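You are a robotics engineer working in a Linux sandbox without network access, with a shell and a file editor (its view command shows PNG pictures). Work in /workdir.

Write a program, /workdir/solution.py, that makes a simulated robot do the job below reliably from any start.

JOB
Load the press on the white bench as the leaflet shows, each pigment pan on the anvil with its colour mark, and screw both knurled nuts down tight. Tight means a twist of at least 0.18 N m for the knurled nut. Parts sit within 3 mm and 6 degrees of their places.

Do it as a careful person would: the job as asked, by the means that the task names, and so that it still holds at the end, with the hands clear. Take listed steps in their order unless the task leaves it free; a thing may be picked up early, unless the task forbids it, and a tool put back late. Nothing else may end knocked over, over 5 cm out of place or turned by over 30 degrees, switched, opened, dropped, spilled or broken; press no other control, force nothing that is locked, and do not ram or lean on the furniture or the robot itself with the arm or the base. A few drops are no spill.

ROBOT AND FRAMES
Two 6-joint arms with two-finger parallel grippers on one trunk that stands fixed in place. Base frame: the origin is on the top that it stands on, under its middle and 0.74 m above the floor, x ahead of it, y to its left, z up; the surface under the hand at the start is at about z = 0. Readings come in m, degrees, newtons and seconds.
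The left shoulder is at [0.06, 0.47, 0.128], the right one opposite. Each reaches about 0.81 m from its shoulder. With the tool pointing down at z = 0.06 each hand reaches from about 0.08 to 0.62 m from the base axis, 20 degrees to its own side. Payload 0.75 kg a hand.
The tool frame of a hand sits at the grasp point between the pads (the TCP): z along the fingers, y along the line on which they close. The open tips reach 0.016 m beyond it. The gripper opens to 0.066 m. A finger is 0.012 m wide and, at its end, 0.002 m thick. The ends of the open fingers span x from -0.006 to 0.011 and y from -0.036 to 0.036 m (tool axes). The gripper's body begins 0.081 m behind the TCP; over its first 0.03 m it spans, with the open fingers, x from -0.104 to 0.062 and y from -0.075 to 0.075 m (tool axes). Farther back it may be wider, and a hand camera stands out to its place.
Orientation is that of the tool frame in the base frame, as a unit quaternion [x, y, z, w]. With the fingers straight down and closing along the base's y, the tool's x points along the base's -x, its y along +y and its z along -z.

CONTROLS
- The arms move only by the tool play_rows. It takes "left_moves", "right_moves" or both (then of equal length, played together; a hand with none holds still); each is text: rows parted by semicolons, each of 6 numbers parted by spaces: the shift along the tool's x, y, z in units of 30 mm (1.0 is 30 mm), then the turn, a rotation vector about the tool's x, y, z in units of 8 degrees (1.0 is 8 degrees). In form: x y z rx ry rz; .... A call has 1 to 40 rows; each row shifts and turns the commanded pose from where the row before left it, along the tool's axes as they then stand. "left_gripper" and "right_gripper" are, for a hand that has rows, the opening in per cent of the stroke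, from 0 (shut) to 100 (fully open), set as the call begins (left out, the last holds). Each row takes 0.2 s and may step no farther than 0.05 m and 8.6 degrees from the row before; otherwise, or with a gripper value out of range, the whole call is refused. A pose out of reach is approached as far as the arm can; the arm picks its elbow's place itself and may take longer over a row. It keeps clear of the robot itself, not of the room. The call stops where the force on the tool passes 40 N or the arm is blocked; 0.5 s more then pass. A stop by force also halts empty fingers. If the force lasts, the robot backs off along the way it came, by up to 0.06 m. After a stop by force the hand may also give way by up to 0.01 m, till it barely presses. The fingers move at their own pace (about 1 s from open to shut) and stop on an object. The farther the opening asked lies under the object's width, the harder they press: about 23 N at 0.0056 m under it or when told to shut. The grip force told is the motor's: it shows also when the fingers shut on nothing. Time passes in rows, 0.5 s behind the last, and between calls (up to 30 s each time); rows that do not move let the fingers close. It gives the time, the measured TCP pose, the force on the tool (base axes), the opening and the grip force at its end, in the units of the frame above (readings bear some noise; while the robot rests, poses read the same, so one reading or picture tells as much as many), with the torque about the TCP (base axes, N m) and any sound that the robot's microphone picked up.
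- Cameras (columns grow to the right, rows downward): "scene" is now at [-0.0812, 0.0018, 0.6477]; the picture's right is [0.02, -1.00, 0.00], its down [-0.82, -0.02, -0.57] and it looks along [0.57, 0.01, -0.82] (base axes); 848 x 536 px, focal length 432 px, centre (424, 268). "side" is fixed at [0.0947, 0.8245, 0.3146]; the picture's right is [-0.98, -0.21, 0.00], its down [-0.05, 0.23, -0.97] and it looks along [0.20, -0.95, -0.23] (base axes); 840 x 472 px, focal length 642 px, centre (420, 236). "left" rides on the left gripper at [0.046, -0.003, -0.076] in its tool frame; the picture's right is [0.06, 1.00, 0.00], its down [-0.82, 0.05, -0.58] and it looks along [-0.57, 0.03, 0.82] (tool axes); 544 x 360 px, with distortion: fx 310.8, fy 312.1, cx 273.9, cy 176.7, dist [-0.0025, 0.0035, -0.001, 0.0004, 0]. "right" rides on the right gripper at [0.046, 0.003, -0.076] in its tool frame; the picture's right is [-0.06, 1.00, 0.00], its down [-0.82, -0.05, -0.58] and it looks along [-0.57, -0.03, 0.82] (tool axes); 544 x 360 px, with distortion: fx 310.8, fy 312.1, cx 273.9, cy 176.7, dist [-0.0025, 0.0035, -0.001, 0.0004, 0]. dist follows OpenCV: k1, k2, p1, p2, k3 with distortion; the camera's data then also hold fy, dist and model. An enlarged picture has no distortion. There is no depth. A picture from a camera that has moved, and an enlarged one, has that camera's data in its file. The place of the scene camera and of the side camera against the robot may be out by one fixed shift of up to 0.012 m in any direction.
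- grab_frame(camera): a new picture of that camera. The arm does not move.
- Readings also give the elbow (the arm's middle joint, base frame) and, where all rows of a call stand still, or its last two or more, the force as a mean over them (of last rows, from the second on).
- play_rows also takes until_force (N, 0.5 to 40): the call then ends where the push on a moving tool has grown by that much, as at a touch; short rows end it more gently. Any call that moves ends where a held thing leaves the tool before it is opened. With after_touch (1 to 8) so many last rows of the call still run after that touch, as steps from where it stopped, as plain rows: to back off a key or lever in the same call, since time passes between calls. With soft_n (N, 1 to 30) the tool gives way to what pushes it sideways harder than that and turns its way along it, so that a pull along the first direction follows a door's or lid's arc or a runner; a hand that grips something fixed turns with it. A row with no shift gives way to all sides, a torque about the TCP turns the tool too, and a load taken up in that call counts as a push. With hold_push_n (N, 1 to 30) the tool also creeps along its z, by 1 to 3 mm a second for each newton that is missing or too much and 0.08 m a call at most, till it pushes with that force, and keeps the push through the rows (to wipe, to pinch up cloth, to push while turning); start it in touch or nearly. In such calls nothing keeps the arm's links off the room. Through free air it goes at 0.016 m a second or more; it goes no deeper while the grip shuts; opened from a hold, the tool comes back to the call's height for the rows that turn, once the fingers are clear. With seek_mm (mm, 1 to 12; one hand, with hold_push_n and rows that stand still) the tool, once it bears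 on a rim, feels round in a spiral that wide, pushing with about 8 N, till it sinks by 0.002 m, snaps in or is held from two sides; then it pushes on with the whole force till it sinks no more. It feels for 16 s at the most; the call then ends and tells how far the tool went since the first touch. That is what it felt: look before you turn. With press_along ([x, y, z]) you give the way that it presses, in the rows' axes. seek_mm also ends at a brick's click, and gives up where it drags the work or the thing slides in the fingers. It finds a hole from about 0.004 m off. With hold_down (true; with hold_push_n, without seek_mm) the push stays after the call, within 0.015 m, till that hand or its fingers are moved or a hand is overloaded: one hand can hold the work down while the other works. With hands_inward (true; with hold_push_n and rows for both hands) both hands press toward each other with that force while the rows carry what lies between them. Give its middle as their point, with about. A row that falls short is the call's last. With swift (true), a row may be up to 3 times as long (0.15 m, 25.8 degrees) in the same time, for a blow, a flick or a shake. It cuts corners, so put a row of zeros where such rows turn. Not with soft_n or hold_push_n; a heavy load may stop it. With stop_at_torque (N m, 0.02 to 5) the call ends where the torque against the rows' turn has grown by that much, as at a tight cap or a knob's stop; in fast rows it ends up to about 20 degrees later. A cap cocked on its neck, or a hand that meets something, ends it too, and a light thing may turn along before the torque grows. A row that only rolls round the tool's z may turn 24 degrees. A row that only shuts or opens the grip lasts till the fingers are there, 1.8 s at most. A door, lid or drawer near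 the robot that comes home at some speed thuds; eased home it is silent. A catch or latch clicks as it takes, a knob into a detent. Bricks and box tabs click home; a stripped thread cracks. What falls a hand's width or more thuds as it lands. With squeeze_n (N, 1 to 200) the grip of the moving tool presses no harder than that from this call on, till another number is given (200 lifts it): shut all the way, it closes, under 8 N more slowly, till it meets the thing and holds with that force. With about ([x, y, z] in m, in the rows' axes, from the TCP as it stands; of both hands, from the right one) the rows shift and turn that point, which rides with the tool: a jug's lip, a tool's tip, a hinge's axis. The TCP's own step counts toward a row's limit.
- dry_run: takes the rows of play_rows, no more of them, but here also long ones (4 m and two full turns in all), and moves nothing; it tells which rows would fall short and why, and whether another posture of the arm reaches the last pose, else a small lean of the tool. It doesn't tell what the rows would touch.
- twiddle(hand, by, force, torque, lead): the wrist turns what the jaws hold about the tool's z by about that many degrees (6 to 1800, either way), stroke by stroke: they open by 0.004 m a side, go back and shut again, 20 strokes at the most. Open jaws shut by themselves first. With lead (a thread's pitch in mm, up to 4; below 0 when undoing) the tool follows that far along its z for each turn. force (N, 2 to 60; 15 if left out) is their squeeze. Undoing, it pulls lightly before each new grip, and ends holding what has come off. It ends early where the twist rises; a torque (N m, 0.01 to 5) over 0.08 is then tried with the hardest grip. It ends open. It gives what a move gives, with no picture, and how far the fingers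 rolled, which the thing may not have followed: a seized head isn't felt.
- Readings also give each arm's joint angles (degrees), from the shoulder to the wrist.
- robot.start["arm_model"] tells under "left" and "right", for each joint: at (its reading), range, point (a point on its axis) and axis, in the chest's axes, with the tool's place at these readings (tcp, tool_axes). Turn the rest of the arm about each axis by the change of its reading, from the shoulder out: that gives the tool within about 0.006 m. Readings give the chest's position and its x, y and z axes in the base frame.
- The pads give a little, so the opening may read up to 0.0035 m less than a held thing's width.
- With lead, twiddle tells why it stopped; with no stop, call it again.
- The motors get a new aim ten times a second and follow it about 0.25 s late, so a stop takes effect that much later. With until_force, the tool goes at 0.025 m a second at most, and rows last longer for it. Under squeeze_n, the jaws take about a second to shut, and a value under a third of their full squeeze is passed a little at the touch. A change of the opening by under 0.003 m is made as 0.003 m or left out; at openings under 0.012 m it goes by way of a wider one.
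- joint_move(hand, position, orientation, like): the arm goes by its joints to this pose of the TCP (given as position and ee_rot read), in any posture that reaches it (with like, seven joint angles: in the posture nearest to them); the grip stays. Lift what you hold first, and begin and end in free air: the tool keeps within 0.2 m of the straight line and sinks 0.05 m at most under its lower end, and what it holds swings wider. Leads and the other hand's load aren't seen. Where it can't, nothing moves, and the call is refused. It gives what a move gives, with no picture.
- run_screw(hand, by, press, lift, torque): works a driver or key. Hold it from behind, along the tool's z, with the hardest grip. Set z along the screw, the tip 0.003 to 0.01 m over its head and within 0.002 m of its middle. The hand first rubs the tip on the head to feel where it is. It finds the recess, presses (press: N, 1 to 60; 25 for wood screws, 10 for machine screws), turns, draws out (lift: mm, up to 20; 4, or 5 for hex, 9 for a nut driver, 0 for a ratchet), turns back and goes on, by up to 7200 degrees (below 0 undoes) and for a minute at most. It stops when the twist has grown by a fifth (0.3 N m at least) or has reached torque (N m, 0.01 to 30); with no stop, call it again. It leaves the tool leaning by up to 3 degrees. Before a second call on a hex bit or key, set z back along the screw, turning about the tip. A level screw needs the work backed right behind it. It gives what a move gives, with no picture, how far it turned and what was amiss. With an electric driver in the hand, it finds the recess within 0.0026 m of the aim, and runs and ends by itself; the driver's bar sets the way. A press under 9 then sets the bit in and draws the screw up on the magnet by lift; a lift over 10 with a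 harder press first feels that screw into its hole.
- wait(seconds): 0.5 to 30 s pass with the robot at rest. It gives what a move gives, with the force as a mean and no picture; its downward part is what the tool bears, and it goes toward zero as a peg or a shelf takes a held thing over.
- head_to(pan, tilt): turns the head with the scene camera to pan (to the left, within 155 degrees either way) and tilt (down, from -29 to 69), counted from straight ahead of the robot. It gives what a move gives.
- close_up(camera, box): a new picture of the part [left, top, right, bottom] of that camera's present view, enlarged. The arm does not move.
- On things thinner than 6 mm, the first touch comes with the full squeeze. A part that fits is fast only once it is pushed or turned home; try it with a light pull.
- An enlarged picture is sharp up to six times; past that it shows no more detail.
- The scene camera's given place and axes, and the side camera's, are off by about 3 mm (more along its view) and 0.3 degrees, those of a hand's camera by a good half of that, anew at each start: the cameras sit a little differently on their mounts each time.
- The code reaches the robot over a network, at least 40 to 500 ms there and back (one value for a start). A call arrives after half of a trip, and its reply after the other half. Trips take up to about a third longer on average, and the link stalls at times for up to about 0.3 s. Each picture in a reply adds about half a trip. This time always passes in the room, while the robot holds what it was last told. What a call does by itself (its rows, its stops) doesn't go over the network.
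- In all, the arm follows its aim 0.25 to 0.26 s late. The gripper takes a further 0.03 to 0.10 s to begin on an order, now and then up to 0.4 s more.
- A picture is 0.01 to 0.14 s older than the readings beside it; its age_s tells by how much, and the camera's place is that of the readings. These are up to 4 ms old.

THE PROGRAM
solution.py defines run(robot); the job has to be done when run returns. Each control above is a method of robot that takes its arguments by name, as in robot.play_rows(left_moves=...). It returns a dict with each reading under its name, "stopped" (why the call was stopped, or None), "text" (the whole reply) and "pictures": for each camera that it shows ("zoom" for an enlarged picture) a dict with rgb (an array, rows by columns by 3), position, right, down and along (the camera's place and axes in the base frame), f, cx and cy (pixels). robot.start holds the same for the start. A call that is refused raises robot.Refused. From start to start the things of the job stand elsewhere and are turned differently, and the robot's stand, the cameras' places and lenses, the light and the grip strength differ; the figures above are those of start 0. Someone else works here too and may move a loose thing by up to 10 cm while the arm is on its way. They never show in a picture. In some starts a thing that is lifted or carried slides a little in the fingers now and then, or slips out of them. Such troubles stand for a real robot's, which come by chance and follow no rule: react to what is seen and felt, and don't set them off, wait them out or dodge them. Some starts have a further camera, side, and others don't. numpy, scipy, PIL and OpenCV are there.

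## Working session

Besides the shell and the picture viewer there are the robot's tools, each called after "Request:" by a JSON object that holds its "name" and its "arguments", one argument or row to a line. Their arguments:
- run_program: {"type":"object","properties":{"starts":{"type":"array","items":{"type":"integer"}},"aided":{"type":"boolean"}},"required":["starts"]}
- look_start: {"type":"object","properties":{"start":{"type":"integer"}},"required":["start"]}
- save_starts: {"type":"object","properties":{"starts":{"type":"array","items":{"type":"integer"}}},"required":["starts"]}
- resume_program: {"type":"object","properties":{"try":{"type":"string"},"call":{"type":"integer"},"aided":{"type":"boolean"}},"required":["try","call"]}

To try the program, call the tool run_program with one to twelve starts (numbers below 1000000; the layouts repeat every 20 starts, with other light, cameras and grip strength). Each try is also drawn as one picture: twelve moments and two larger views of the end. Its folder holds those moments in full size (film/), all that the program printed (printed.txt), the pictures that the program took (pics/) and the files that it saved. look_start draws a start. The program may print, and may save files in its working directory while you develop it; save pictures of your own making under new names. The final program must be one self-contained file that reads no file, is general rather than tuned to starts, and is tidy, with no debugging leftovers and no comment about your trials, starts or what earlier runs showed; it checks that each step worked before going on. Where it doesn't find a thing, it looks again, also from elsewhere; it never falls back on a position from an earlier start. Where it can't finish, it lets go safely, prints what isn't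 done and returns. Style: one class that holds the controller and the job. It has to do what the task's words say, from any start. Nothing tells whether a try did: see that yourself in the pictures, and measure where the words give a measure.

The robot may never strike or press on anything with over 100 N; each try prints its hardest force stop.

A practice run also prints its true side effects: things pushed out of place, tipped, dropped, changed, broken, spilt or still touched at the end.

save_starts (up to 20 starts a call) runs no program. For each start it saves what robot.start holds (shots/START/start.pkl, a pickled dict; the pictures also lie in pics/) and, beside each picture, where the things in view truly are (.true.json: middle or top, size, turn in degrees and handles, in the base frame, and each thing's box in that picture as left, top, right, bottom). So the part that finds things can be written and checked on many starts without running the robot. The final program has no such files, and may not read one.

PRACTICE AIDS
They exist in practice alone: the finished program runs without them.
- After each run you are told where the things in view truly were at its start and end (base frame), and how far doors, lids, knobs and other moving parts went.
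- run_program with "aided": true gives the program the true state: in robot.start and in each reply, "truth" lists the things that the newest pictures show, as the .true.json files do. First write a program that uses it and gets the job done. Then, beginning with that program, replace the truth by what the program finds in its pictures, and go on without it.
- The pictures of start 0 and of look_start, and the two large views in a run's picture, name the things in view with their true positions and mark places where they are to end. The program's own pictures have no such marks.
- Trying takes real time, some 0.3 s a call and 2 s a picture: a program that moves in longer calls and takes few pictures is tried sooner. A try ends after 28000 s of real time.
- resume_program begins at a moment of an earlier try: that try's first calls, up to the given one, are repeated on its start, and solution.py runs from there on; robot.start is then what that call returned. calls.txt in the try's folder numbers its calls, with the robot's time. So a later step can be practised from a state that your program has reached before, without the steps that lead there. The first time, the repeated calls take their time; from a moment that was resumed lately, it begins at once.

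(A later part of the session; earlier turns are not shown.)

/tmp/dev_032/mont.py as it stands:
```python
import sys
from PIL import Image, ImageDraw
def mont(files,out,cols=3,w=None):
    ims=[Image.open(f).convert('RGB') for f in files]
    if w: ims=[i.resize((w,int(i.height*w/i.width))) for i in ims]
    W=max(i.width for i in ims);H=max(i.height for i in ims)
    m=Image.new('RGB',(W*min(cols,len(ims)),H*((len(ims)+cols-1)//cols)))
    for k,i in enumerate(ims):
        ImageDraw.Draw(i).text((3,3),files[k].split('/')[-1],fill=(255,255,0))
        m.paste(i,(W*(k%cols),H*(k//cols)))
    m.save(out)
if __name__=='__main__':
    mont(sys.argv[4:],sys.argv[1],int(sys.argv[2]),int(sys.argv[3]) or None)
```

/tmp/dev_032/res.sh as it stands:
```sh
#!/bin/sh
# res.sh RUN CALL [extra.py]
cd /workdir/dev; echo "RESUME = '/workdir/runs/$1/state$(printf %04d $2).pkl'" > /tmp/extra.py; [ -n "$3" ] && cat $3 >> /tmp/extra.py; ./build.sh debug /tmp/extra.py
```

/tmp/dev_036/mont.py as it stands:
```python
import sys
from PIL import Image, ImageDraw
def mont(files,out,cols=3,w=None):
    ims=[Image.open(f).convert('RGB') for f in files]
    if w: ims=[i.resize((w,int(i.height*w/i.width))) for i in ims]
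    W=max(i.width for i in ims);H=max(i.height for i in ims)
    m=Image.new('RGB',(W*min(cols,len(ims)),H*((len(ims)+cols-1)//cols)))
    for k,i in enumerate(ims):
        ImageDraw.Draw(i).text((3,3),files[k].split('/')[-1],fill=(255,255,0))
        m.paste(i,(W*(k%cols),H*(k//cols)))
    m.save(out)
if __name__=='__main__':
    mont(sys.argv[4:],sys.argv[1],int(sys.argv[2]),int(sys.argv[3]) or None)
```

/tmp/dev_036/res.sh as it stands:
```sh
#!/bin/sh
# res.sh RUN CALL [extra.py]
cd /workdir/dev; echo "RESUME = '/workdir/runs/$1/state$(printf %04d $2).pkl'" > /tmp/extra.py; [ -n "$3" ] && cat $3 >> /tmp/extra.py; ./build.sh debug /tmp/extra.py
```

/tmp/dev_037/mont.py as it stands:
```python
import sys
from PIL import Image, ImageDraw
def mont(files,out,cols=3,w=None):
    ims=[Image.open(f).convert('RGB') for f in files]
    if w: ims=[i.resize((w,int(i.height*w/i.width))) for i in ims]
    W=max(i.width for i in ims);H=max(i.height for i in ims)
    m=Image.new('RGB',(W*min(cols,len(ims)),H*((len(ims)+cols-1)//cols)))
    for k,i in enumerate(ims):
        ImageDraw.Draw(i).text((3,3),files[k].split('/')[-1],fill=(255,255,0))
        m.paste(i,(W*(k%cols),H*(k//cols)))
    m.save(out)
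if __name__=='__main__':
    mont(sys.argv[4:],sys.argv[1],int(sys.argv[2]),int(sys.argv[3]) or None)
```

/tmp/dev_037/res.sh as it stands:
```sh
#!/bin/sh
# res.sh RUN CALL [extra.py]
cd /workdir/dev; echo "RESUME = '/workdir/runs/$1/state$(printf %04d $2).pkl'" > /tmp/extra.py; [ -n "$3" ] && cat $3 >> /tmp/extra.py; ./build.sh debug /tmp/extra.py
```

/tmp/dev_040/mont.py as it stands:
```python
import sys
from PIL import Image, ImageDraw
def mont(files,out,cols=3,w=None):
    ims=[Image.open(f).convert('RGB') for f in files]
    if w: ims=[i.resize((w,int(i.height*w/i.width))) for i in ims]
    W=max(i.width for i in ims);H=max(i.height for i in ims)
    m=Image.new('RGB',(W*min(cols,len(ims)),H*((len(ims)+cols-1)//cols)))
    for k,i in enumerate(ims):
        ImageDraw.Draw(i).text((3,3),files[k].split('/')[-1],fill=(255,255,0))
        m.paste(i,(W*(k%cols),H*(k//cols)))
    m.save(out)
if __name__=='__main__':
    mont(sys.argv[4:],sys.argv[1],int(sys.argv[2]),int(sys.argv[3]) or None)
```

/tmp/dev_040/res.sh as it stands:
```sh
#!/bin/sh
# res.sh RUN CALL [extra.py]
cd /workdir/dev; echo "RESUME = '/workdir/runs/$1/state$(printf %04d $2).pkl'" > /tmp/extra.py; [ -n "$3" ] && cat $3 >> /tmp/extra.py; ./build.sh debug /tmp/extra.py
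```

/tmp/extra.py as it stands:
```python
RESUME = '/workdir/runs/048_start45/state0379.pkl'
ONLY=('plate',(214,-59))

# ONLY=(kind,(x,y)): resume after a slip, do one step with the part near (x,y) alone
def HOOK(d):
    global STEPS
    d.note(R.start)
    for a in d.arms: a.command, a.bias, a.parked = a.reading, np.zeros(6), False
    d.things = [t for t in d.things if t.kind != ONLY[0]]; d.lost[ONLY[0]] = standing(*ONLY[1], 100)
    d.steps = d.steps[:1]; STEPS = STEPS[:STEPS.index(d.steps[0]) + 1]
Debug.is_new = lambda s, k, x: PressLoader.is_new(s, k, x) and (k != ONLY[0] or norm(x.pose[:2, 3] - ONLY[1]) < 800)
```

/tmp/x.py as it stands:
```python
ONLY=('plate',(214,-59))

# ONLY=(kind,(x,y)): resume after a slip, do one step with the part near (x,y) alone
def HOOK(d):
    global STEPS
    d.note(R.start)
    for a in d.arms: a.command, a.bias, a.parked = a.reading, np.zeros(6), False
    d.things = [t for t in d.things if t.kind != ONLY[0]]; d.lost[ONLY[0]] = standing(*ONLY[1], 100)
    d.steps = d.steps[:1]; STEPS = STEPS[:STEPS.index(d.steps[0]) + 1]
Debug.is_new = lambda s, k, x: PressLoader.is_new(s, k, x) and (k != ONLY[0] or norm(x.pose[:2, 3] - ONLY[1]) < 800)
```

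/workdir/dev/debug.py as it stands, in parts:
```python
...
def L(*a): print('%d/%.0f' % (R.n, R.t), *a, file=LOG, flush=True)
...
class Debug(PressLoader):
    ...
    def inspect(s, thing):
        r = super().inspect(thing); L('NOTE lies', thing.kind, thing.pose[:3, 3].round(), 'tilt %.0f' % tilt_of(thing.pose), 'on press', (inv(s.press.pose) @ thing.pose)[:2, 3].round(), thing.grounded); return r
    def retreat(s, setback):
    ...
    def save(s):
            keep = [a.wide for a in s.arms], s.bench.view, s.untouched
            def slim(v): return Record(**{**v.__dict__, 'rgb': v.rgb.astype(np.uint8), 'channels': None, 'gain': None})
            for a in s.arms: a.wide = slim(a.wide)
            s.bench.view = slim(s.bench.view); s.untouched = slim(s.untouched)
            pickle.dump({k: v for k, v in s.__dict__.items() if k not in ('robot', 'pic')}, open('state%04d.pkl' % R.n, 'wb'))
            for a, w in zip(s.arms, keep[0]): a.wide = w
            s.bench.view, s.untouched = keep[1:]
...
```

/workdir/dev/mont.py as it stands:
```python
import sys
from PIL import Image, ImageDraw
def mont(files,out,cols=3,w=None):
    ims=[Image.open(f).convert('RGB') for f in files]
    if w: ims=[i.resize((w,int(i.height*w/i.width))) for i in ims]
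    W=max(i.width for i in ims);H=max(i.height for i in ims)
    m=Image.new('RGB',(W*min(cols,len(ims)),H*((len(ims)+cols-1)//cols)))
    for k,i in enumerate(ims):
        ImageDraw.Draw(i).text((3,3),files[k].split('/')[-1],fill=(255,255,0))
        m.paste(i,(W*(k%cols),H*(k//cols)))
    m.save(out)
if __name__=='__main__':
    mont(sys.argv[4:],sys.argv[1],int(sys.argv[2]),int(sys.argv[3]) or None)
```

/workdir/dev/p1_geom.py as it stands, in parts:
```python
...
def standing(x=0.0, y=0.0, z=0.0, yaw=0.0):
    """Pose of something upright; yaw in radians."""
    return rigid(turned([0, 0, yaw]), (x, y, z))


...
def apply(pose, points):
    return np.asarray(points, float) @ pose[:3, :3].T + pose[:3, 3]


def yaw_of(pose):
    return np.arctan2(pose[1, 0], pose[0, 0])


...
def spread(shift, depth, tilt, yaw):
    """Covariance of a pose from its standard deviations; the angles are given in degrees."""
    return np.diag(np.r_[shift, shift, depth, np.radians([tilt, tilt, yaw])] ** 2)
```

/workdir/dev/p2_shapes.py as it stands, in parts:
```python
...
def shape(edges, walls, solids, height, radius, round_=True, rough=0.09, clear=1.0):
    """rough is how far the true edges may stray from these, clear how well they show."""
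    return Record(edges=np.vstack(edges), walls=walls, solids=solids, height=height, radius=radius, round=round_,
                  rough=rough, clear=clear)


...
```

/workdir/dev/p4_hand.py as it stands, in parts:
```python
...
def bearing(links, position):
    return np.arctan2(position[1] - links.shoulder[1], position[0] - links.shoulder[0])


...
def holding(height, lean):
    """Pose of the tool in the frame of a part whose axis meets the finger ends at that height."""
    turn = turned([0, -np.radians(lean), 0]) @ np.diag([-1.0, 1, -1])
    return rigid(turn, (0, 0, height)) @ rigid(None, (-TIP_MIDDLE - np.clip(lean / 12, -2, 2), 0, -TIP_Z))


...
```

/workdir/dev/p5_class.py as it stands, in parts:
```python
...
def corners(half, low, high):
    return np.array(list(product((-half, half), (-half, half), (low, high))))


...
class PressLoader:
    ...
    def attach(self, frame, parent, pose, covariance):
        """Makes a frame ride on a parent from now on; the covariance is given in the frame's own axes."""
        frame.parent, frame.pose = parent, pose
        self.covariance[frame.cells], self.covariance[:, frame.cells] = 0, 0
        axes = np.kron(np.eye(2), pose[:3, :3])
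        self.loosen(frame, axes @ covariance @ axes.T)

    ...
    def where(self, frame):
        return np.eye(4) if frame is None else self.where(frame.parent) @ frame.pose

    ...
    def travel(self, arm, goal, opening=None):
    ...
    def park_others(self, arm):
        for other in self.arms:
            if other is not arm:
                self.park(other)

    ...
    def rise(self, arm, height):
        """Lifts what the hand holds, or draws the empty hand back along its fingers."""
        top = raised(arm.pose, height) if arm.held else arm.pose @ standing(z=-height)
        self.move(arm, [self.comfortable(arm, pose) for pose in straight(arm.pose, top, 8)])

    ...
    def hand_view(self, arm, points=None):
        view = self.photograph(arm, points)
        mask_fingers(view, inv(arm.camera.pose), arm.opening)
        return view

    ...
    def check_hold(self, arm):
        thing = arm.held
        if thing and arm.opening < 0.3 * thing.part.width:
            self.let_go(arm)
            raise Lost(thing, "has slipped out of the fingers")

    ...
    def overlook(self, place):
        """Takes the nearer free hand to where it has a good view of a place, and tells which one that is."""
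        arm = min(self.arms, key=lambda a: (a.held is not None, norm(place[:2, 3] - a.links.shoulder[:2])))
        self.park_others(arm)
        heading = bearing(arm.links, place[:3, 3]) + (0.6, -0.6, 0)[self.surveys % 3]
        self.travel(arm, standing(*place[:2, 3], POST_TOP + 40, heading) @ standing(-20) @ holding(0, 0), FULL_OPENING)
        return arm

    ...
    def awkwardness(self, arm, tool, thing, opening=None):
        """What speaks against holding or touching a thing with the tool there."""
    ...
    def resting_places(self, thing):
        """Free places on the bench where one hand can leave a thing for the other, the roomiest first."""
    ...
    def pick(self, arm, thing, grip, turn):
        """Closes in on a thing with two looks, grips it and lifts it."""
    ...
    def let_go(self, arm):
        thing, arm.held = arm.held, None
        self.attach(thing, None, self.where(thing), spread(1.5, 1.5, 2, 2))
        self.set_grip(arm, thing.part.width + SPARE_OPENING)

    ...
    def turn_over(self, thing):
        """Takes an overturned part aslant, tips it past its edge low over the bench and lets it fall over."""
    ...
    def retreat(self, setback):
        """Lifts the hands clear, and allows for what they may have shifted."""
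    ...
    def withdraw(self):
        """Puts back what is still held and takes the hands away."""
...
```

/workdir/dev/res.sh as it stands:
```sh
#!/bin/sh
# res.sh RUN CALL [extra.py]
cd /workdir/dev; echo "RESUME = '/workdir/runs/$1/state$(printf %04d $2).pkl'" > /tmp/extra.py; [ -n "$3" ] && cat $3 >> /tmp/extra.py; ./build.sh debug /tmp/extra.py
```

```bash
cd /workdir/dev; cat p3_vision.py
```

```text
# ---------------------------------------------------------------- pictures

GAMMA = 2.2
PLAY = np.array([0.9, 0.9, 0.005, 0.12])  # of a piece in the press: along x and y, in yaw and in outline


def make_view(picture):
    """A picture with its lens, its stated pose and the channels, linear in light, in which edges are sought."""
    rgb = np.asarray(picture["rgb"], np.float32)
    light = 255 * (rgb / 255) ** GAMMA
    r, g, b = cv2.split(light)
    tint = norm(rgb - rgb.mean(2, keepdims=True), axis=2) * 1.5
    channels = cv2.merge([(r + g + b) / 3, (r - b) / 2, (2 * g - r - b) / 3.5, tint])
    level = 255 * (cv2.GaussianBlur(channels[..., 0], (0, 0), 1.5) / 255) ** (1 / GAMMA) + 2
    gain = cv2.merge([8 / np.sqrt(level) / (GAMMA * (level / 255) ** (GAMMA - 1))] * 3 + [8 / np.sqrt(level)])
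    axes = np.array([picture["right"], picture["down"], picture["along"]], float).T
    return Record(rgb=rgb, channels=cv2.GaussianBlur(channels, (0, 0), 0.7), gain=gain, size=np.array(rgb.shape[1::-1]),
                  pose=rigid(Rotation.from_matrix(axes).as_matrix(), np.array(picture["position"]) * 1000),
                  focal=np.array([picture["f"], picture.get("fy", picture["f"])], float),
                  centre=np.array([picture["cx"], picture["cy"]]) - 0.5,
                  lens=np.array(picture.get("dist", np.zeros(5)), float), free=np.ones(rgb.shape[:2], np.uint8))


def project(view, points):
    """Pixels of points in the camera's frame."""
    flat = np.clip(points[..., :2] / np.maximum(points[..., 2:], 1.0), -4, 4)
    x, y = flat[..., :1], flat[..., 1:]
    k1, k2, p1, p2, k3 = view.lens
    r = np.minimum(x * x + y * y, 1.5)
    flat = flat * (1 + r * (k1 + r * (k2 + r * k3))) + np.concatenate(
        [2 * p1 * x * y + p2 * (r + 2 * x * x), p1 * (r + 2 * y * y) + 2 * p2 * x * y], -1)
    return flat * view.focal + view.centre


def lookup(image, pixels):
    """Interpolated values of an image at a table of pixels."""
    pixels = np.asarray(pixels, np.float32)
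    return cv2.remap(image, pixels[..., 0], pixels[..., 1], cv2.INTER_LINEAR, borderMode=cv2.BORDER_REPLICATE)


def in_sight(view, pixels):
    inside = (pixels > 2).all(-1) & (pixels < view.size - 3).all(-1)
    cells = np.clip(np.round(pixels), 0, view.size - 1).astype(int)
    return inside & (view.free[cells[..., 1], cells[..., 0]] > 0)


def mask_fingers(view, tool, opening):
    """Marks the pixels that the fingers cover; tool is their frame as the camera sees it."""
    for side in (-1, 1):
        for hull in FINGER_HULLS:
            pixels = project(view, apply(tool, on_finger(hull, side, opening)))
            cv2.fillConvexPoly(view.free, cv2.convexHull(np.round(pixels).astype(np.int32)), 0)
    rim = int(view.focal[0] * 0.006) + 2
    view.free = cv2.erode(view.free, cv2.getStructuringElement(cv2.MORPH_ELLIPSE, (2 * rim + 1, 2 * rim + 1)))


def shown(body, edges, pose, covers):
    """The edge samples that neither the shape itself nor its covers hide from the camera."""
    keep = ~hidden(edges[:, :3], inv(pose)[:3, 3], body.solids, -0.2)
    for other, other_pose in covers:
        back = inv(other_pose)
        keep &= ~hidden(apply(back @ pose, edges[:, :3]), back[:3, 3], other.solids, 0.6)
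    return edges[keep]


def traced(view, body, pose, covers=()):
    """The edge samples of a shape that should show, with their pixels and outward normals."""
    edges = shown(body, edges_seen_from(body, inv(pose)[:3, 3]), pose, covers)
    points = apply(pose, edges[:, :3])
    pixels = project(view, points)
    keep = (points[:, 2] > 15) & in_sight(view, pixels)
    edges, points, pixels = edges[keep], points[keep], pixels[keep]
    tangent = project(view, points + 0.05 * edges[:, 3:6] @ pose[:3, :3].T) - pixels
    outward = project(view, points + 0.05 * edges[:, 6:9] @ pose[:3, :3].T) - pixels
    normals = np.c_[-tangent[:, 1], tangent[:, 0]] / (norm(tangent, axis=1, keepdims=True) + 1e-9)
    normals *= np.where((normals * outward).sum(1, keepdims=True) < 0, -1, 1)
    return Record(points=edges[:, :3], pixels=pixels, normals=normals, kinds=edges[:, 9].astype(int),
                  weights=edges[:, 10], pieces=edges[:, 12], depth=np.median(points[:, 2]) if len(points) else 1.0)


def contrast(change, kind):
    """Strength of an edge of the given kind from the channels' change in the outward direction."""
    if kind == ANY:
        return norm(change[..., :3], axis=-1)
    return np.maximum({BRIGHT: -change[..., 0], DARK: change[..., 0], TINT: -change[..., 3]}[kind], 0)


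def edge_candidates(view, trace, reach):
    """Offsets and strengths of the four best edges along each sample's normal."""
    offsets = np.arange(-reach - 1, reach + 1.01, 0.5)
    across = trace.normals[:, ::-1] * (-1, 1)
    ray = trace.pixels[:, None] + offsets[:, None] * trace.normals[:, None]
    profile = sum(lookup(view.channels, ray + k * across[:, None]) for k in (-1.5, 0, 1.5)) / 3
    change, offsets = profile[:, 2:] - profile[:, :-2], offsets[1:-1]
    strength, weighted = np.zeros((2,) + change.shape[:2])
    gain = lookup(view.gain, ray[:, 1:-1])
    for kind in set(trace.kinds):
        rows = trace.kinds == kind
        strength[rows], weighted[rows] = contrast(change[rows], kind), contrast(change[rows] * gain[rows], kind)
    before, middle, after = strength[:, :-2], strength[:, 1:-1], strength[:, 2:]
    peak = (middle >= before) & (middle > after) & in_sight(view, ray[:, 2:-2])
    place = offsets[1:-1] + 0.25 * (before - after) / np.minimum(before - 2 * middle + after, -1e-6)
    middle = np.where(peak, weighted[:, 1:-1], 0)
    best = np.argsort(-middle, axis=1)[:, :4]
    return np.take_along_axis(place, best, 1), np.take_along_axis(middle, best, 1)


def refine(view, body, start, prior, covariance, covers=(), blur=1.5):
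    """Fits a shape to the edges, held loosely to the prior pose.

    Further unknowns let all edges lie a bit outward, and each loose piece shift, turn and swell by its play.
    """
    pieces = np.arange(body.edges[:, 12].max()) + 1
    pose, width, extras = start, None, np.zeros(1 + len(PLAY) * len(pieces))
    stiffness = np.diag(np.r_[np.zeros(7), np.tile(PLAY, len(pieces)) ** -2])
    stiffness[:6, :6] = inv(covariance)
    for _ in range(12):
        trace = traced(view, body, pose, covers)
        seen = trace.weights.sum()
        if seen < 10:
            return Record(pose=pose, information=np.zeros((6, 6)), score=0.0, seen=seen, surprise=0.0)
        scale = view.focal[0] / trace.depth
        finest = np.hypot(0.8, body.rough * scale)
        last = width is not None and width <= 1.02 * finest
        width = max(finest, blur * scale if width is None else width * 0.62)
        points = apply(pose, trace.points)
        pull = trace.normals * view.focal / points[:, 2:]
        pull = np.c_[pull, -(pull * points[:, :2]).sum(1) / points[:, 2]] @ pose[:3, :3]
        pull = np.c_[pull, np.cross(trace.points, pull), np.full(len(pull), scale)]
        jacobian = np.hstack([pull] + [pull[:, (0, 1, 5, 6)] * (trace.pieces == k)[:, None] for k in pieces])
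        trace.pixels += trace.normals * (jacobian[:, 6:] @ extras)[:, None]
        offsets, strengths = edge_candidates(view, trace, np.ceil(2.5 * width + 1))
        presence = strengths ** 2 / (strengths ** 2 + 2.7 ** 2)
        noise = np.hypot(0.2, 0.04 * scale) * np.sqrt(max(1.0, seen / 16)) * max(1.0, width / 2.5)
        stiffness[6, 6] = np.hypot(0.3 / scale, 0.04) ** -2
        step, away = np.zeros(len(stiffness)), np.r_[step_of(inv(prior) @ pose), extras]
        for _ in range(4):
            misses = offsets - (jacobian @ step)[:, None]
            votes = presence * np.sqrt(strengths / (strengths + 12)) * np.exp(-0.5 * (misses / width) ** 2)
            votes *= (trace.weights * np.sqrt(votes.max(1)) / (votes.sum(1) + 0.03))[:, None]
            normal = jacobian.T @ (jacobian * votes.sum(1)[:, None]) / noise ** 2
            step += np.linalg.solve(normal + stiffness,
                                    jacobian.T @ (votes * misses).sum(1) / noise ** 2 - stiffness @ (away + step))
        pose, extras = pose @ nudge(step[:6]), extras + step[6:]
        if last:
            break
    information = normal[:6, :6] - normal[:6, 6:] @ np.linalg.solve((normal + stiffness)[6:, 6:], normal[6:, :6])
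    support = presence * (strengths / (strengths + 12)) ** 0.15 * np.exp(-0.5 * (misses / width) ** 2)
    away = np.r_[step_of(inv(prior) @ pose), 0, extras[1:]]
    return Record(pose=pose, information=information, score=trace.weights @ support.max(1) / seen, seen=seen,
                  surprise=away @ stiffness @ away)


def voter(view, plane, cell, half, rim):
    """A function that gives the support of edge samples for each shift, in cells, along a plane."""
    steps = np.arange(-half - rim, half + rim + 1) * cell
    grid = np.stack(np.meshgrid(steps, steps, [0.0]), -1)[:, :, 0]
    blur = 0.5 * cell * view.focal[0] / max(norm(plane[:3, 3]), 60)
    smooth, gains = cv2.GaussianBlur(view.channels, (0, 0), blur), 1 / cv2.GaussianBlur(1 / view.gain, (0, 0), 2 * blur)

    @cache
    def slopes(level):
        points = apply(plane, grid + (0, 0, level))
        pixels = project(view, points)
        flat, visible = lookup(smooth, pixels), in_sight(view, pixels) & (points[..., 2] > 15)
        gain = lookup(gains, pixels) * visible[..., None]
        return [cv2.Sobel(flat, -1, *axis, scale=0.125) * gain for axis in ((1, 0), (0, 1))]

    @cache
    def support(level, kind, sector):
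        (gx, gy), a, b = slopes(level), cos(sector * np.pi / 12), sin(sector * np.pi / 12)
        strength = np.maximum(contrast(a * gx + b * gy, kind) - 0.7 * contrast(a * gy - b * gx, ANY), 0)
        return strength / (strength + 6)

    def vote(points, outward, kinds, weights):
        votes = np.zeros((2 * half + 1, 2 * half + 1), np.float32)
        cells = np.clip(np.round(points[:, :2] / cell).astype(int) + rim, 0, 2 * rim)
        sectors = np.round(np.arctan2(outward[:, 1], outward[:, 0]) * 12 / np.pi).astype(int)
        for (x, y), sector, (level, kind, weight) in zip(cells, sectors, np.c_[points[:, 2], kinds, weights].tolist()):
            layer = support(round(level), int(kind), sector % (12 if kind == ANY else 24))
            votes += weight * layer[y:y + len(votes), x:x + len(votes)]
        return cv2.GaussianBlur(votes, (0, 0), 0.7) - 0.6 * cv2.GaussianBlur(votes, (0, 0), 4)

    return vote


def peaks_of(votes, count):
    peaks = np.argwhere((votes >= cv2.dilate(votes, np.ones((7, 7)))) & (votes > 0))
    return peaks[np.argsort(-votes[tuple(peaks.T)])[:count]]


def search(view, body, pose, radius, turns, count, covers=()):
    """The best supported poses of a shape that is slid and turned in its own plane, with their support."""
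    cell = (1.0 if body.round else 1.6) * (1.0 if radius < 60 else 1.4)
    half = int(radius / cell) + 1
    vote = voter(view, pose, cell, half, int(body.radius / cell) + 2)
    edges = shown(body, level_edges(body, inv(pose)[:3, 3]), pose, covers)
    edges = edges[::max(1, len(edges) // 110)]
    best, best_turn = np.zeros((2, 2 * half + 1, 2 * half + 1), np.float32)
    for turn in turns:
        spin = standing(yaw=turn)
        votes = vote(apply(spin, edges[:, :3]), apply(spin, edges[:, 6:9]), edges[:, 9], edges[:, 10])
        best_turn[votes > best] = turn
        best = np.maximum(best, votes)
    return [(best[y, x], pose @ standing((x - half) * cell, (y - half) * cell, 0, best_turn[y, x]))
            for y, x in peaks_of(best, count)]


def rummage(view, body, poses, radius, count):
    """The best supported places of a shape that is slid across the picture from any of these poses on one ray."""
    cell, origin = 1.0 if body.round else 1.6, np.mean([pose[:3, 3] for pose in poses], 0)
    half, found = int(radius / cell) + 1, []
    vote = voter(view, rigid(None, origin), cell, half, int(1.5 * np.hypot(body.radius, body.height) / cell))
    for pose in poses:
        trace = traced(view, body, pose)
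        points = np.pad((trace.pixels - project(view, origin)) * origin[2] / view.focal, ((0, 0), (0, 1)))
        votes = vote(points, trace.normals, trace.kinds, trace.weights / np.sqrt(trace.weights.sum() + 1))
        found += [(votes[y, x], shifted(pose, np.r_[x - half, y - half, 0] * cell * pose[2, 3] / origin[2]))
                  for y, x in peaks_of(votes, count)]
    return sorted(found, key=lambda item: -item[0])


def fit(view, body, pose, covariance, covers=()):
    """Pose of a shape in the camera's frame, given a guess and its covariance."""
    sigma = np.sqrt(np.diag(covariance))
    starts = []
    if not body.solids:
        starts = [pose @ standing(*np.multiply(way, sigma[:3])) for way in product((-1, 1), repeat=3)]
    elif sigma[:2].max() > 0.8:
        turns = (0,) if body.round or sigma[5] < 0.01 else np.linspace(-2, 2, 7) * sigma[5]
        radius = 3.5 * sigma[:2].max() + 2
        for rise in (0,) if sigma[2] < 2.0 else (-1.5, 0, 1.5):
            starts += search(view, body, pose @ standing(z=rise * sigma[2]), radius, turns, 2, covers)
        starts = [start for _, start in sorted(starts, key=lambda item: -item[0])[:4]]
        if body.round and pose[2, 3] > 50 and pose[:3, 2] @ pose[:3, 3] > -0.6 * norm(pose[:3, 3]):
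            starts += [start for _, start in rummage(view, body, [pose], 3.5 * sigma[:3].max() + 2, 2)]
    blur = 1.0 if body.round else 1.5
    fits = [refine(view, body, start, pose, covariance, covers, blur) for start in [pose] + starts]
    best = max(fits, key=lambda f: f.score * f.seen ** 0.5 * np.exp(-f.surprise / 120))
    again = refine(view, body, best.pose, pose, covariance, covers, 0.5)
    return again if again.score > 0.97 * best.score else best


def changes(view, earlier, count):
    """The points on the bench where a picture differs most from an earlier one that was taken alike."""
    rgb, before = view.rgb / view.rgb.mean(), earlier.rgb / earlier.rgb.mean()
    beyond = np.maximum(rgb - cv2.dilate(before, None), cv2.erode(before, None) - rgb).max(2)
    pixels = peaks_of(cv2.GaussianBlur(np.clip(beyond - 0.04, 0, 0.25), (0, 0), 4) - 0.02, 4 * count)[:, ::-1]
    rays = np.c_[(pixels - view.centre) / view.focal, np.ones(len(pixels))] @ view.pose[:3, :3].T
    points = view.pose[:3, 3] + rays * (20 - view.pose[2, 3]) / rays[:, 2:]
    return [point for point in points if 40 < point[0] < 540 and abs(point[1]) < 540][:count]


def ridges(view, points):
    """Which of these points, given in the camera's frame, lie on a strong edge in the picture."""
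    pixels = project(view, points)[None]
    slopes = [lookup(view.channels, pixels + way) - lookup(view.channels, pixels - way) for way in np.eye(2) / 2]
    strength = norm((slopes * lookup(view.gain, pixels))[:, 0, :, :3], axis=(0, 2))
    return (strength > 4) & in_sight(view, pixels[0])


def attitudes(body, heading):
    """The ways in which a part may lie about its middle after a fall."""
    if body.round:
        slants = [(0, 0), *product(range(0, 360, 60), (25,))]
        slants += product(range(0, 360, 15), (90, 106) if body.height > body.radius else ())
    else:
        slants = product(np.degrees(heading) + np.arange(-40, 41, 2.5), (0, 12, -12, 24, -24))
    return [slanting((0, 0, 0), *np.radians(slant)) @ standing(z=-body.height / 2) for slant in slants]


def doubt(view, body, pose):
    """Covariance of what blur, glare and the coarse shape add to a fitted pose."""
    distance = norm(pose[:3, 3]) + 1
    blur = 0.3 * distance / view.focal[0] + 0.02
    share = blur / min(body.radius, 40)
    ray = np.r_[pose[:3, 3] @ pose[:3, :3], 0, 0, 0]
    tilt = (200 if body.round else 50) * share
    return spread(0.6 * blur, 0.6 * blur, tilt, 30 * share) + np.outer(ray, ray) * (1.6 * share) ** 2


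def colour_at(view, pose, points):
    """Median colour of some points of a shape as a share of the bench's white, and how much their brightness varies."""
    white = np.percentile(view.rgb[::3, ::3], 85, axis=(0, 1))
    rgb = lookup(view.rgb, project(view, apply(pose, points))[None])[0]
    low, middle, high = np.percentile(rgb.sum(1), (10, 50, 90))
    return np.median(rgb, 0) / white, (high - low) / (middle + 30)


def is_coloured(view, pose, points):
    """Whether a fair share of some points of a shape show a strong colour."""
    rgb = lookup(view.rgb, project(view, apply(pose, points))[None])[0]
    return np.mean(np.ptp(rgb, axis=1) > 0.36 * (rgb.max(1) + 25)) > 0.25


def hue_of(colour):
    r, g, b = colour
    return np.arctan2(np.sqrt(3) * (g - b), 2 * r - g - b)


def shades(colour, mottle):
    """The descriptions that suit a colour; its mottle may be unknown."""
    strong = colour.max() > 1.45 * colour.min() + 0.04
    plain, mottled = (True, True) if mottle is None else (mottle < 0.33, mottle >= 0.33)
    suits = {"tinted": strong and plain, "brass": strong and mottled and colour[2] < 0.5 * colour[1],
             "light": not strong and plain and colour.mean() > 0.3, "dark": not strong and colour.mean() < 0.36}
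    return [name for name in suits if suits[name]]
```

```bash
cd /workdir/dev; ls ../runs/048_start41/*.pkl | head -20; grep -n "found" ../runs/048_start41/log.txt | head -3 | cut -c1-700
cat > flip.py <<'E'

# FLIP=kind: turn an upright part over, look at it, stop
def work(s):
    for kind in FLIP:
        t = next(t for t in s.things if t.kind == kind)
        try: s.turn_over(t)
        except Setback as e: s.retreat(e)
        arm = s.overlook(s.lost[kind]); s.hand_view(arm); s.hand_view(arm, apply(standing(*s.lost[kind][:2, 3]), corners(45, 0, 10)))
        L('NOTE dropped at', s.lost[kind][:3, 3])
    s.withdraw(); s.save()
Debug.work = work
E
(echo "FLIP=('pan','nut')"; cat flip.py) > /tmp/x.py
```

```text
../runs/048_start41/obs.pkl
../runs/048_start41/state0046.pkl
../runs/048_start41/state0078.pkl
../runs/048_start41/state0106.pkl
../runs/048_start41/state0133.pkl
../runs/048_start41/state0168.pkl
../runs/048_start41/state0225.pkl
../runs/048_start41/state0262.pkl
../runs/048_start41/state0287.pkl
../runs/048_start41/state0313.pkl
../runs/048_start41/state0342.pkl
../runs/048_start41/state0372.pkl
../runs/048_start41/state0398.pkl
../runs/048_start41/state0458.pkl
../runs/048_start41/state0501.pkl
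../runs/048_start41/state0530.pkl
../runs/048_start41/state0638.pkl
../runs/048_start41/state0667.pkl
../runs/048_start41/state0799.pkl
42:21/32 found [('press', [287, -85, 0], 0), ('plate', [331, -406, 13], 0), ('bar', [399, -399, 13], 0), ('collar', [268, 240, 4], 0), ('collar', [278, 169, 4], 0), ('collar', [288, 98, 4], 0), ('pan', [198, 158, 13], 0), ('pan', [189, 229, 13], 0), ('pan', [208, 87, 13], 0), ('plunger', [215, -416, 4], 0), ('plunger', [220, -476, 4], 0), ('plunger', [209, -356, 4], 0), ('tile', [348, 251, 10], 0), ('tile', [358, 180, 10], 0), ('tile', [367, 109, 10], 0), ('nut', [271, -451, 4], 0), ('nut', [263, -371, 4], 0)]
935:425/889 SETBACK the guide plate has not found both posts
```

```bash
cd /workdir/dev; sh res.sh 048_start41 46 /tmp/x.py; echo ok
```

```text
ok
```

Request:
{"name": "resume_program", "arguments": {
  "try": "runs/048_start41",
  "call": 46
}}

```text
start 41: the program ran to its end; ended at 228 s after 38 calls; force stops 0; side effects: none; picture: runs/050_start41/film.png
truly, at the start (base frame, m): three pan press middle [0.287, -0.091, 0.046], turned -18.0 degrees; pan of loose green pigment middle [0.208, 0.081, 0.015], turned -82.0 degrees; die collar middle [0.269, 0.234, 0.015], turned -82.0 degrees; pressing tile middle [0.348, 0.244, 0.014], turned -82.0 degrees; brass plunger middle [0.208, -0.362, 0.021], turned -85.0 degrees; pan of loose purple pigment middle [0.19, 0.223, 0.015], turned -82.0 degrees; die collar middle [0.278, 0.162, 0.015], turned -82.0 degrees; pressing tile middle [0.358, 0.173, 0.014], turned -82.0 degrees; brass plunger middle [0.213, -0.421, 0.021], turned -85.0 degrees; pan of loose orange pigment middle [0.199, 0.152, 0.015], turned -82.0 degrees; die collar middle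 [0.288, 0.091, 0.015], turned -82.0 degrees; pressing tile middle [0.367, 0.102, 0.014], turned -82.0 degrees; brass plunger middle [0.218, -0.481, 0.021], turned -85.0 degrees; guide plate middle [0.33, -0.411, 0.022], turned -85.0 degrees; pressure bar middle [0.397, -0.405, 0.018], turned -85.0 degrees; knurled nut middle [0.262, -0.377, 0.012], turned -85.0 degrees
truly, at the end (base frame, m): three pan press middle [0.287, -0.091, 0.046], turned -18.0 degrees; pan of loose green pigment middle [0.241, -0.076, 0.024], turned 4.0 degrees; die collar middle [0.269, 0.234, 0.015], turned -82.0 degrees; pressing tile middle [0.348, 0.244, 0.014], turned -82.0 degrees; brass plunger middle [0.208, -0.362, 0.021], turned -85.0 degrees; pan of loose purple pigment middle [0.19, 0.223, 0.015], turned -82.0 degrees; die collar middle [0.278, 0.162, 0.015], turned -82.0 degrees; pressing tile middle [0.358, 0.173, 0.014], turned -82.0 degrees; brass plunger middle [0.213, -0.421, 0.021], turned -85.0 degrees; pan of loose orange pigment middle [0.146, 0.015, 0.002], turned -2.0 degrees; die collar middle [0.288, 0.091, 0.015], turned -82.0 degrees; pressing tile middle [0.367, 0.102, 0.014], turned -82.0 degrees; brass plunger middle [0.218, -0.481, 0.021], turned -85.0 degrees; guide plate middle [0.33, -0.411, 0.022], turned -85.0 degrees; pressure bar middle [0.397, -0.405, 0.018], turned -85.0 degrees; knurled nut middle [0.262, -0.377, 0.012], turned -85.0 degrees
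```

```bash
cd /workdir/dev; grep -v "  see\|  mv\|  ap\|  pl " ../runs/050_start41/log.txt | cut -c1-200 | head -50; ls ../runs/050_start41/pics | tail -20; cat ../runs/050_start41/printed.txt | tail
```

```text
46/0  travel
48/119  pick -2.200643479273292
48/119  travel 37.0
49/127   look pan
50/127   err [-3.1  0.2 -0.5 -1.6 -1.   0.3]
50/127  settle 1.5 2.0
52/131  settle 1.1 0.6
56/141  set_grip 0
58/144  travel
59/152  set_grip 37.0
60/153 SETBACK the pan had to be turned over
61/155  travel
63/165  travel 66.0
66/171 NOTE dropped at [127.6  -0.2  60.8]
66/171  pick 1.6539042863962237
66/171  travel 39.5
67/176   look nut
68/176   err [ 4.   2.3  2.  -1.5  0.9  3.3]
68/176  settle 1.5 2.0
71/183  settle 1.1 1.1
72/186  set_grip 0
74/189  travel
76/199  set_grip 39.5
77/201 SETBACK the knurled nut had to be turned over
78/203  travel
80/214  travel 66.0
83/220 NOTE dropped at [124.3  50.4  58.7]
83/220  travel
84/228 END
058_zoom.json
058_zoom.png
064_left.json
064_left.png
066_zoom.json
066_zoom.png
083_right.json
083_right.png
084_zoom.json
084_zoom.png
087_right.json
087_right.png
090_zoom.json
090_zoom.png
104_left.json
104_left.png
105_zoom.json
105_zoom.png
```

View /workdir/runs/050_start41/film.png

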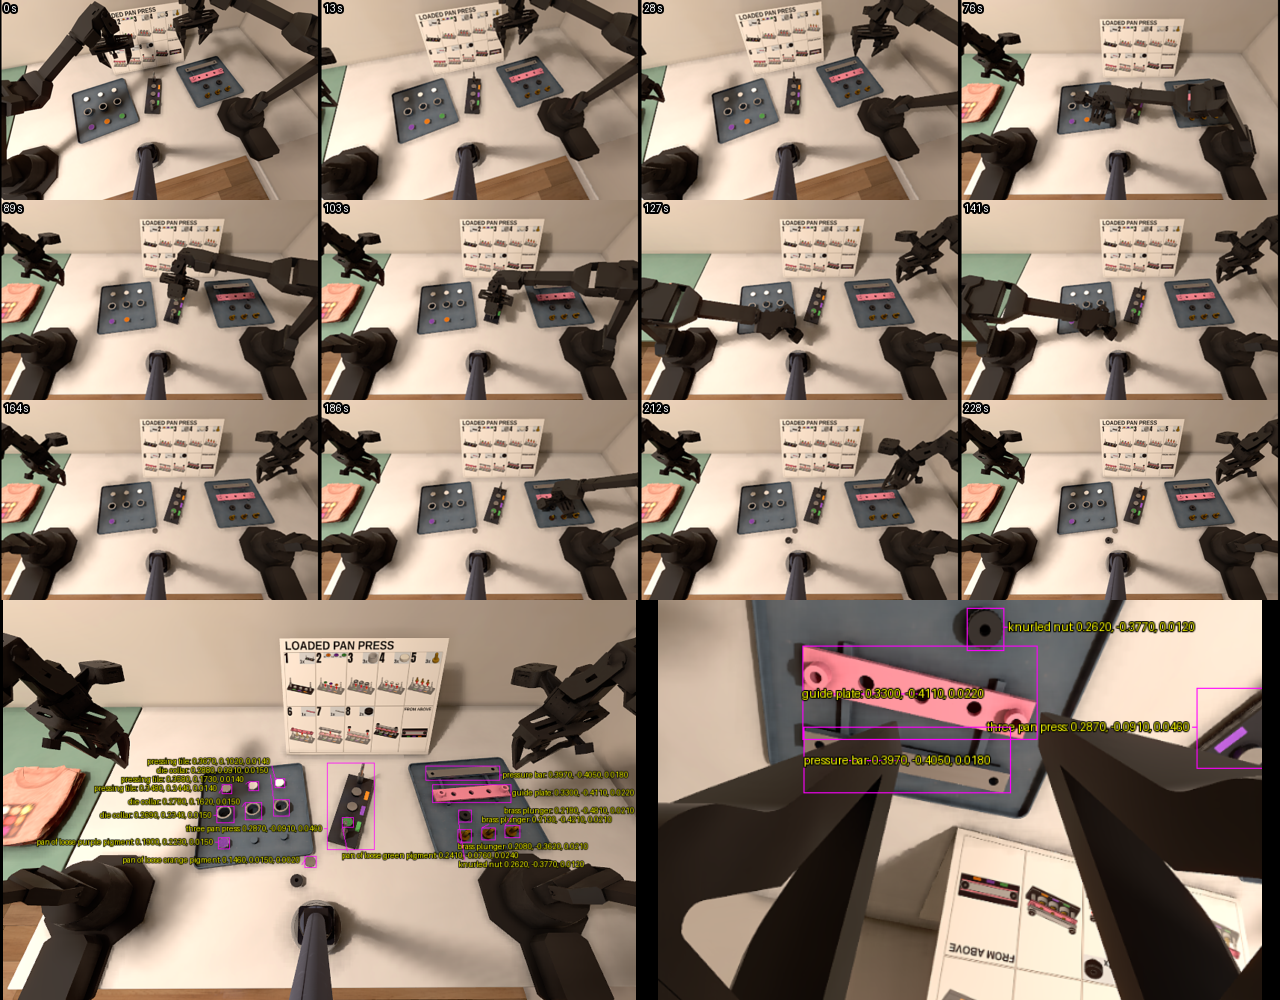

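```bash
cd /workdir/dev; ls ../runs/050_start41/pics/*.png | tail -14 | xargs -n1 basename | tr '\n' ' '; P=../runs/050_start41/pics; python3 mont.py /tmp/m.png 2 560 $P/083_right.png $P/084_zoom.png $P/104_left.png $P/105_zoom.png
```

```text
058_zoom.png 064_left.png 066_zoom.png 083_right.png 084_zoom.png 087_right.png 090_zoom.png 104_left.png 105_zoom.png 
```

View /tmp/m.png

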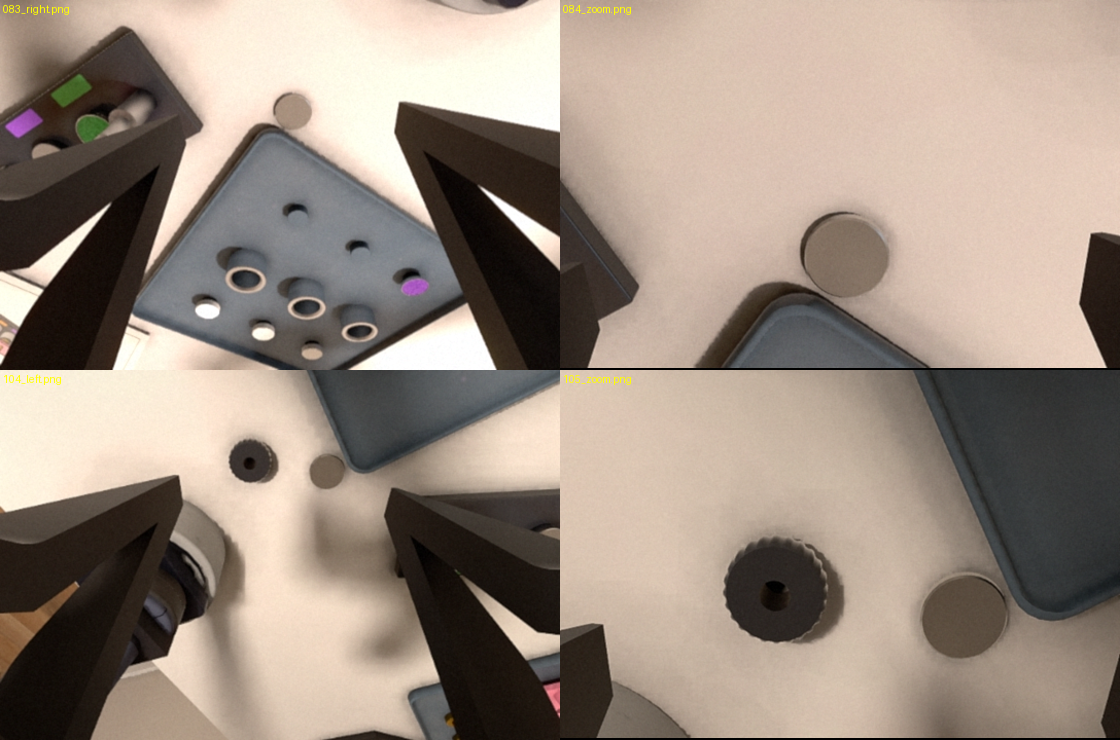

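```bash
cd /workdir/dev; python3 - <<'E'
import cv2, numpy as np
P='../runs/050_start41/pics/'
a=cv2.imread(P+'105_zoom.png'); print(a.shape)
h,w=a.shape[:2]; cx,cy=int(215/560*w),int(222/370*h)
c=a[cy-80:cy+80,cx-80:cx+80]
b=cv2.imread(P+'090_zoom.png'); 
f=lambda c: cv2.resize(np.clip(c.astype(float)*3.0,0,255).astype(np.uint8),(480,480),interpolation=cv2.INTER_CUBIC)
cv2.imwrite('/tmp/m.png',np.hstack([f(c),f(b)]))
E
grep -i "nut" ../runs/050_start41/*.txt | grep -v log.txt | head -3 | cut -c1-300; ls ../runs/050_start41 | grep -v "^o0"
```

```text
(358, 544, 3)
calls.txt
film
film.png
log.txt
obs.pkl
pics
printed.txt
solution.py
state0084.pkl
```

View /tmp/m.png

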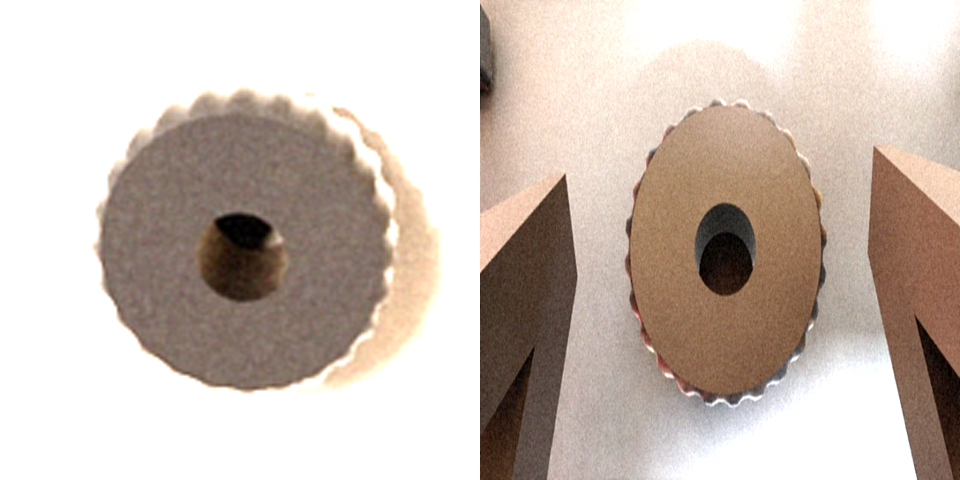

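```bash
cd /workdir/runs; for d in 02[7-9]_* 03[0-8]_* 048_*; do [ -f $d/log.txt ] || continue; grep -q "NOTE drop" $d/log.txt && continue; s=$(grep -h "slipped out\|NOTE lies" $d/log.txt | sed -e 's/.*SETBACK the //; s/ has slipped out of the fingers/!/; s/.*NOTE lies [a-z]* //; s/on press//' | tr '\n' ' ' | cut -c1-230); [ -n "$s" ] && echo "$d $s"; done
```

```text
034_start2 [ 226. -125.   14.] tilt 107  [184. -33.] False [ 227. -124.   13.] tilt 107  [183. -33.] False [ 226. -125.   14.] tilt 107  [184. -33.] False [ 227. -125.   12.] tilt 107  [183. -33.] False [ 227. -125.   14.] tilt 107  [184. -3
035_start2 [ 226. -125.   14.] tilt 107  [184. -33.] False [150. -15.  14.] tilt 107  [ 102. -137.] False 
036_start21 pan! [220. 117.   5.] tilt 0  [-129.  179.] True tile! [129.  -3.   2.] tilt 10  [-179.   38.] False [124.  22.   4.] tilt 9  [-191.   60.] False [138.   3.   5.] tilt 9  [-172.   46.] False guide plate! [ 314. -350.   13.] tilt 2
036_start22 guide plate! [ 328. -302.   14.] tilt 1  [310. 115.] True 
036_start25 plunger! [ 258. -308.    4.] tilt 1  [ 132. -286.] True [ 243. -357.    4.] tilt 0  [ 133. -337.] True 
037_start27 [ 268. -225.    5.] tilt 0  [-206.  239.] True 
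037_start28 [285. 309.   4.] tilt 0  [-78. 172.] True collar! [296. 138.  26.] tilt 97  [-14.  12.] False [266. 270.  24.] tilt 92  [-83. 128.] False [403. 379.  13.] tilt 0  [ 13. 274.] True 
037_start32 guide plate! [ 334. -295.   13.] tilt 2  [ 304. -146.] True 
037_start34 [267. 280.   4.] tilt 0  [   2. -244.] True 
037_start35 tile! [419. 325.  13.] tilt 0  [ 178. -249.] True knurled nut! [ 447. -301.   -1.] tilt 112  [-349.   91.] False [ 449. -304.   -7.] tilt 107  [-353.   91.] False [ 451. -304.  -10.] tilt 106  [-354.   90.] False [ 452. -303.  -12
037_start38 [208. -64.  20.] tilt 99  [ 50. -23.] False [209. -64.  18.] tilt 103  [ 49. -23.] False [ 209. -336.    4.] tilt 0  [131. 237.] True 
038_start20 tile! [402.  72.   3.] tilt 0  [ -47. -150.] True [402.  71.   2.] tilt 0  [ -48. -146.] True [402.  67.   2.] tilt 0  [ -50. -142.] True [402.  62.   2.] tilt 0  [ -53. -138.] True [403.  55.   2.] tilt 0  [ -57. -132.] True [403
048_start42 [302. -14.  30.] tilt 6  [49.  1.] False [ 293. -186.    6.] tilt 0  [216.  43.] True 
048_start45 guide plate! [214. -62.   0.] tilt 1  [ 11. -57.] True [213. -63.   0.] tilt 1  [ 11. -58.] True [213. -63.   0.] tilt 2  [ 11. -58.] True [213. -62.   0.] tilt 1  [ 11. -58.] True [213. -63.   0.] tilt 1  [ 11. -58.] True [214. -
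048_start51 [313. 143.   4.] tilt 0  [  93. -243.] True 
048_start53 [ 316. -393.    4.] tilt 0  [ -92. -343.] True 
048_start55 tile! [438. 365.   8.] tilt 0  [ 194. -282.] True plunger! [ 250. -280.    5.] tilt 0  [-227.  241.] True guide plate! [ 323. -107.   12.] tilt 9  [-128.   81.] False guide plate! [287. -32.   9.] tilt 5  [-46.  68.] False 
```

```bash
cd /workdir/dev; cat > flip2.py <<'E'

def work(s):
    for t in [t for t in s.things if t.kind == 'nut']:
        grip, source, best = holding(9, -52), s.where(t), Record(cost=np.inf)
        for arm, turn, place in product(s.arms, np.radians((-120, -90, -60, 60, 90, 120)), s.resting_places(t)):
            heading = bearing(arm.links, source[:3, 3]) + turn
            tool = standing(*place[:2, 3], 62, bearing(arm.links, place[:3, 3]) + turn) @ holding(0, 86)
            cost = s.awkwardness(arm, standing(*source[:3, 3], heading) @ grip, t) + s.awkwardness(arm, tool, t)
            if cost < best.cost: best = Record(cost=cost, arm=arm, turn=heading - yaw_of(source), tool=tool)
        if best.cost == np.inf: L('NOTE none'); continue
        s.park_others(best.arm); s.pick(best.arm, t, grip, best.turn); s.travel(best.arm, best.tool); s.let_go(best.arm)
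        p = s.where(t); s.attach(t, None, standing(*p[:2, 3]), spread(1, 1, 1, 1)); s.rise(best.arm, 30)
        arm = s.overlook(t.pose); s.hand_view(arm); s.hand_view(arm, apply(t.pose, corners(45, 0, 10)))
        L('NOTE dropped at', p[:3, 3])
    s.withdraw(); s.save()
Debug.work = work
E
sh res.sh 048_start41 46 flip2.py
```

```text
(no output)
```

Request:
{"name": "resume_program", "arguments": {
  "try": "runs/048_start41",
  "call": 46
}}

```text
start 41: the program ran to its end; ended at 119 s after 2 calls; force stops 0; side effects: none; picture: runs/051_start41/film.png
truly, at the start (base frame, m): three pan press middle [0.287, -0.091, 0.046], turned -18.0 degrees; pan of loose green pigment middle [0.208, 0.081, 0.015], turned -82.0 degrees; die collar middle [0.269, 0.234, 0.015], turned -82.0 degrees; pressing tile middle [0.348, 0.244, 0.014], turned -82.0 degrees; brass plunger middle [0.208, -0.362, 0.021], turned -85.0 degrees; pan of loose purple pigment middle [0.19, 0.223, 0.015], turned -82.0 degrees; die collar middle [0.278, 0.162, 0.015], turned -82.0 degrees; pressing tile middle [0.358, 0.173, 0.014], turned -82.0 degrees; brass plunger middle [0.213, -0.421, 0.021], turned -85.0 degrees; pan of loose orange pigment middle [0.199, 0.152, 0.015], turned -82.0 degrees; die collar middle [0.288, 0.091, 0.015], turned -82.0 degrees; pressing tile middle [0.367, 0.102, 0.014], turned -82.0 degrees; brass plunger middle [0.218, -0.481, 0.021], turned -85.0 degrees; guide plate middle [0.33, -0.411, 0.022], turned -85.0 degrees; pressure bar middle [0.397, -0.405, 0.018], turned -85.0 degrees; knurled nut middle [0.262, -0.377, 0.012], turned -85.0 degrees
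truly, at the end (base frame, m): three pan press middle [0.287, -0.091, 0.046], turned -18.0 degrees; pan of loose green pigment middle [0.241, -0.076, 0.024], turned 4.0 degrees; die collar middle [0.269, 0.234, 0.015], turned -82.0 degrees; pressing tile middle [0.348, 0.244, 0.014], turned -82.0 degrees; brass plunger middle [0.208, -0.362, 0.021], turned -85.0 degrees; pan of loose purple pigment middle [0.19, 0.223, 0.015], turned -82.0 degrees; die collar middle [0.278, 0.162, 0.015], turned -82.0 degrees; pressing tile middle [0.358, 0.173, 0.014], turned -82.0 degrees; brass plunger middle [0.213, -0.421, 0.021], turned -85.0 degrees; pan of loose orange pigment middle [0.199, 0.152, 0.015], turned -82.0 degrees; die collar middle [0.288, 0.091, 0.015], turned -82.0 degrees; pressing tile middle [0.367, 0.102, 0.014], turned -82.0 degrees; brass plunger middle [0.218, -0.481, 0.021], turned -85.0 degrees; guide plate middle [0.33, -0.411, 0.022], turned -85.0 degrees; pressure bar middle [0.397, -0.405, 0.018], turned -85.0 degrees; knurled nut middle [0.262, -0.377, 0.012], turned -85.0 degrees
```

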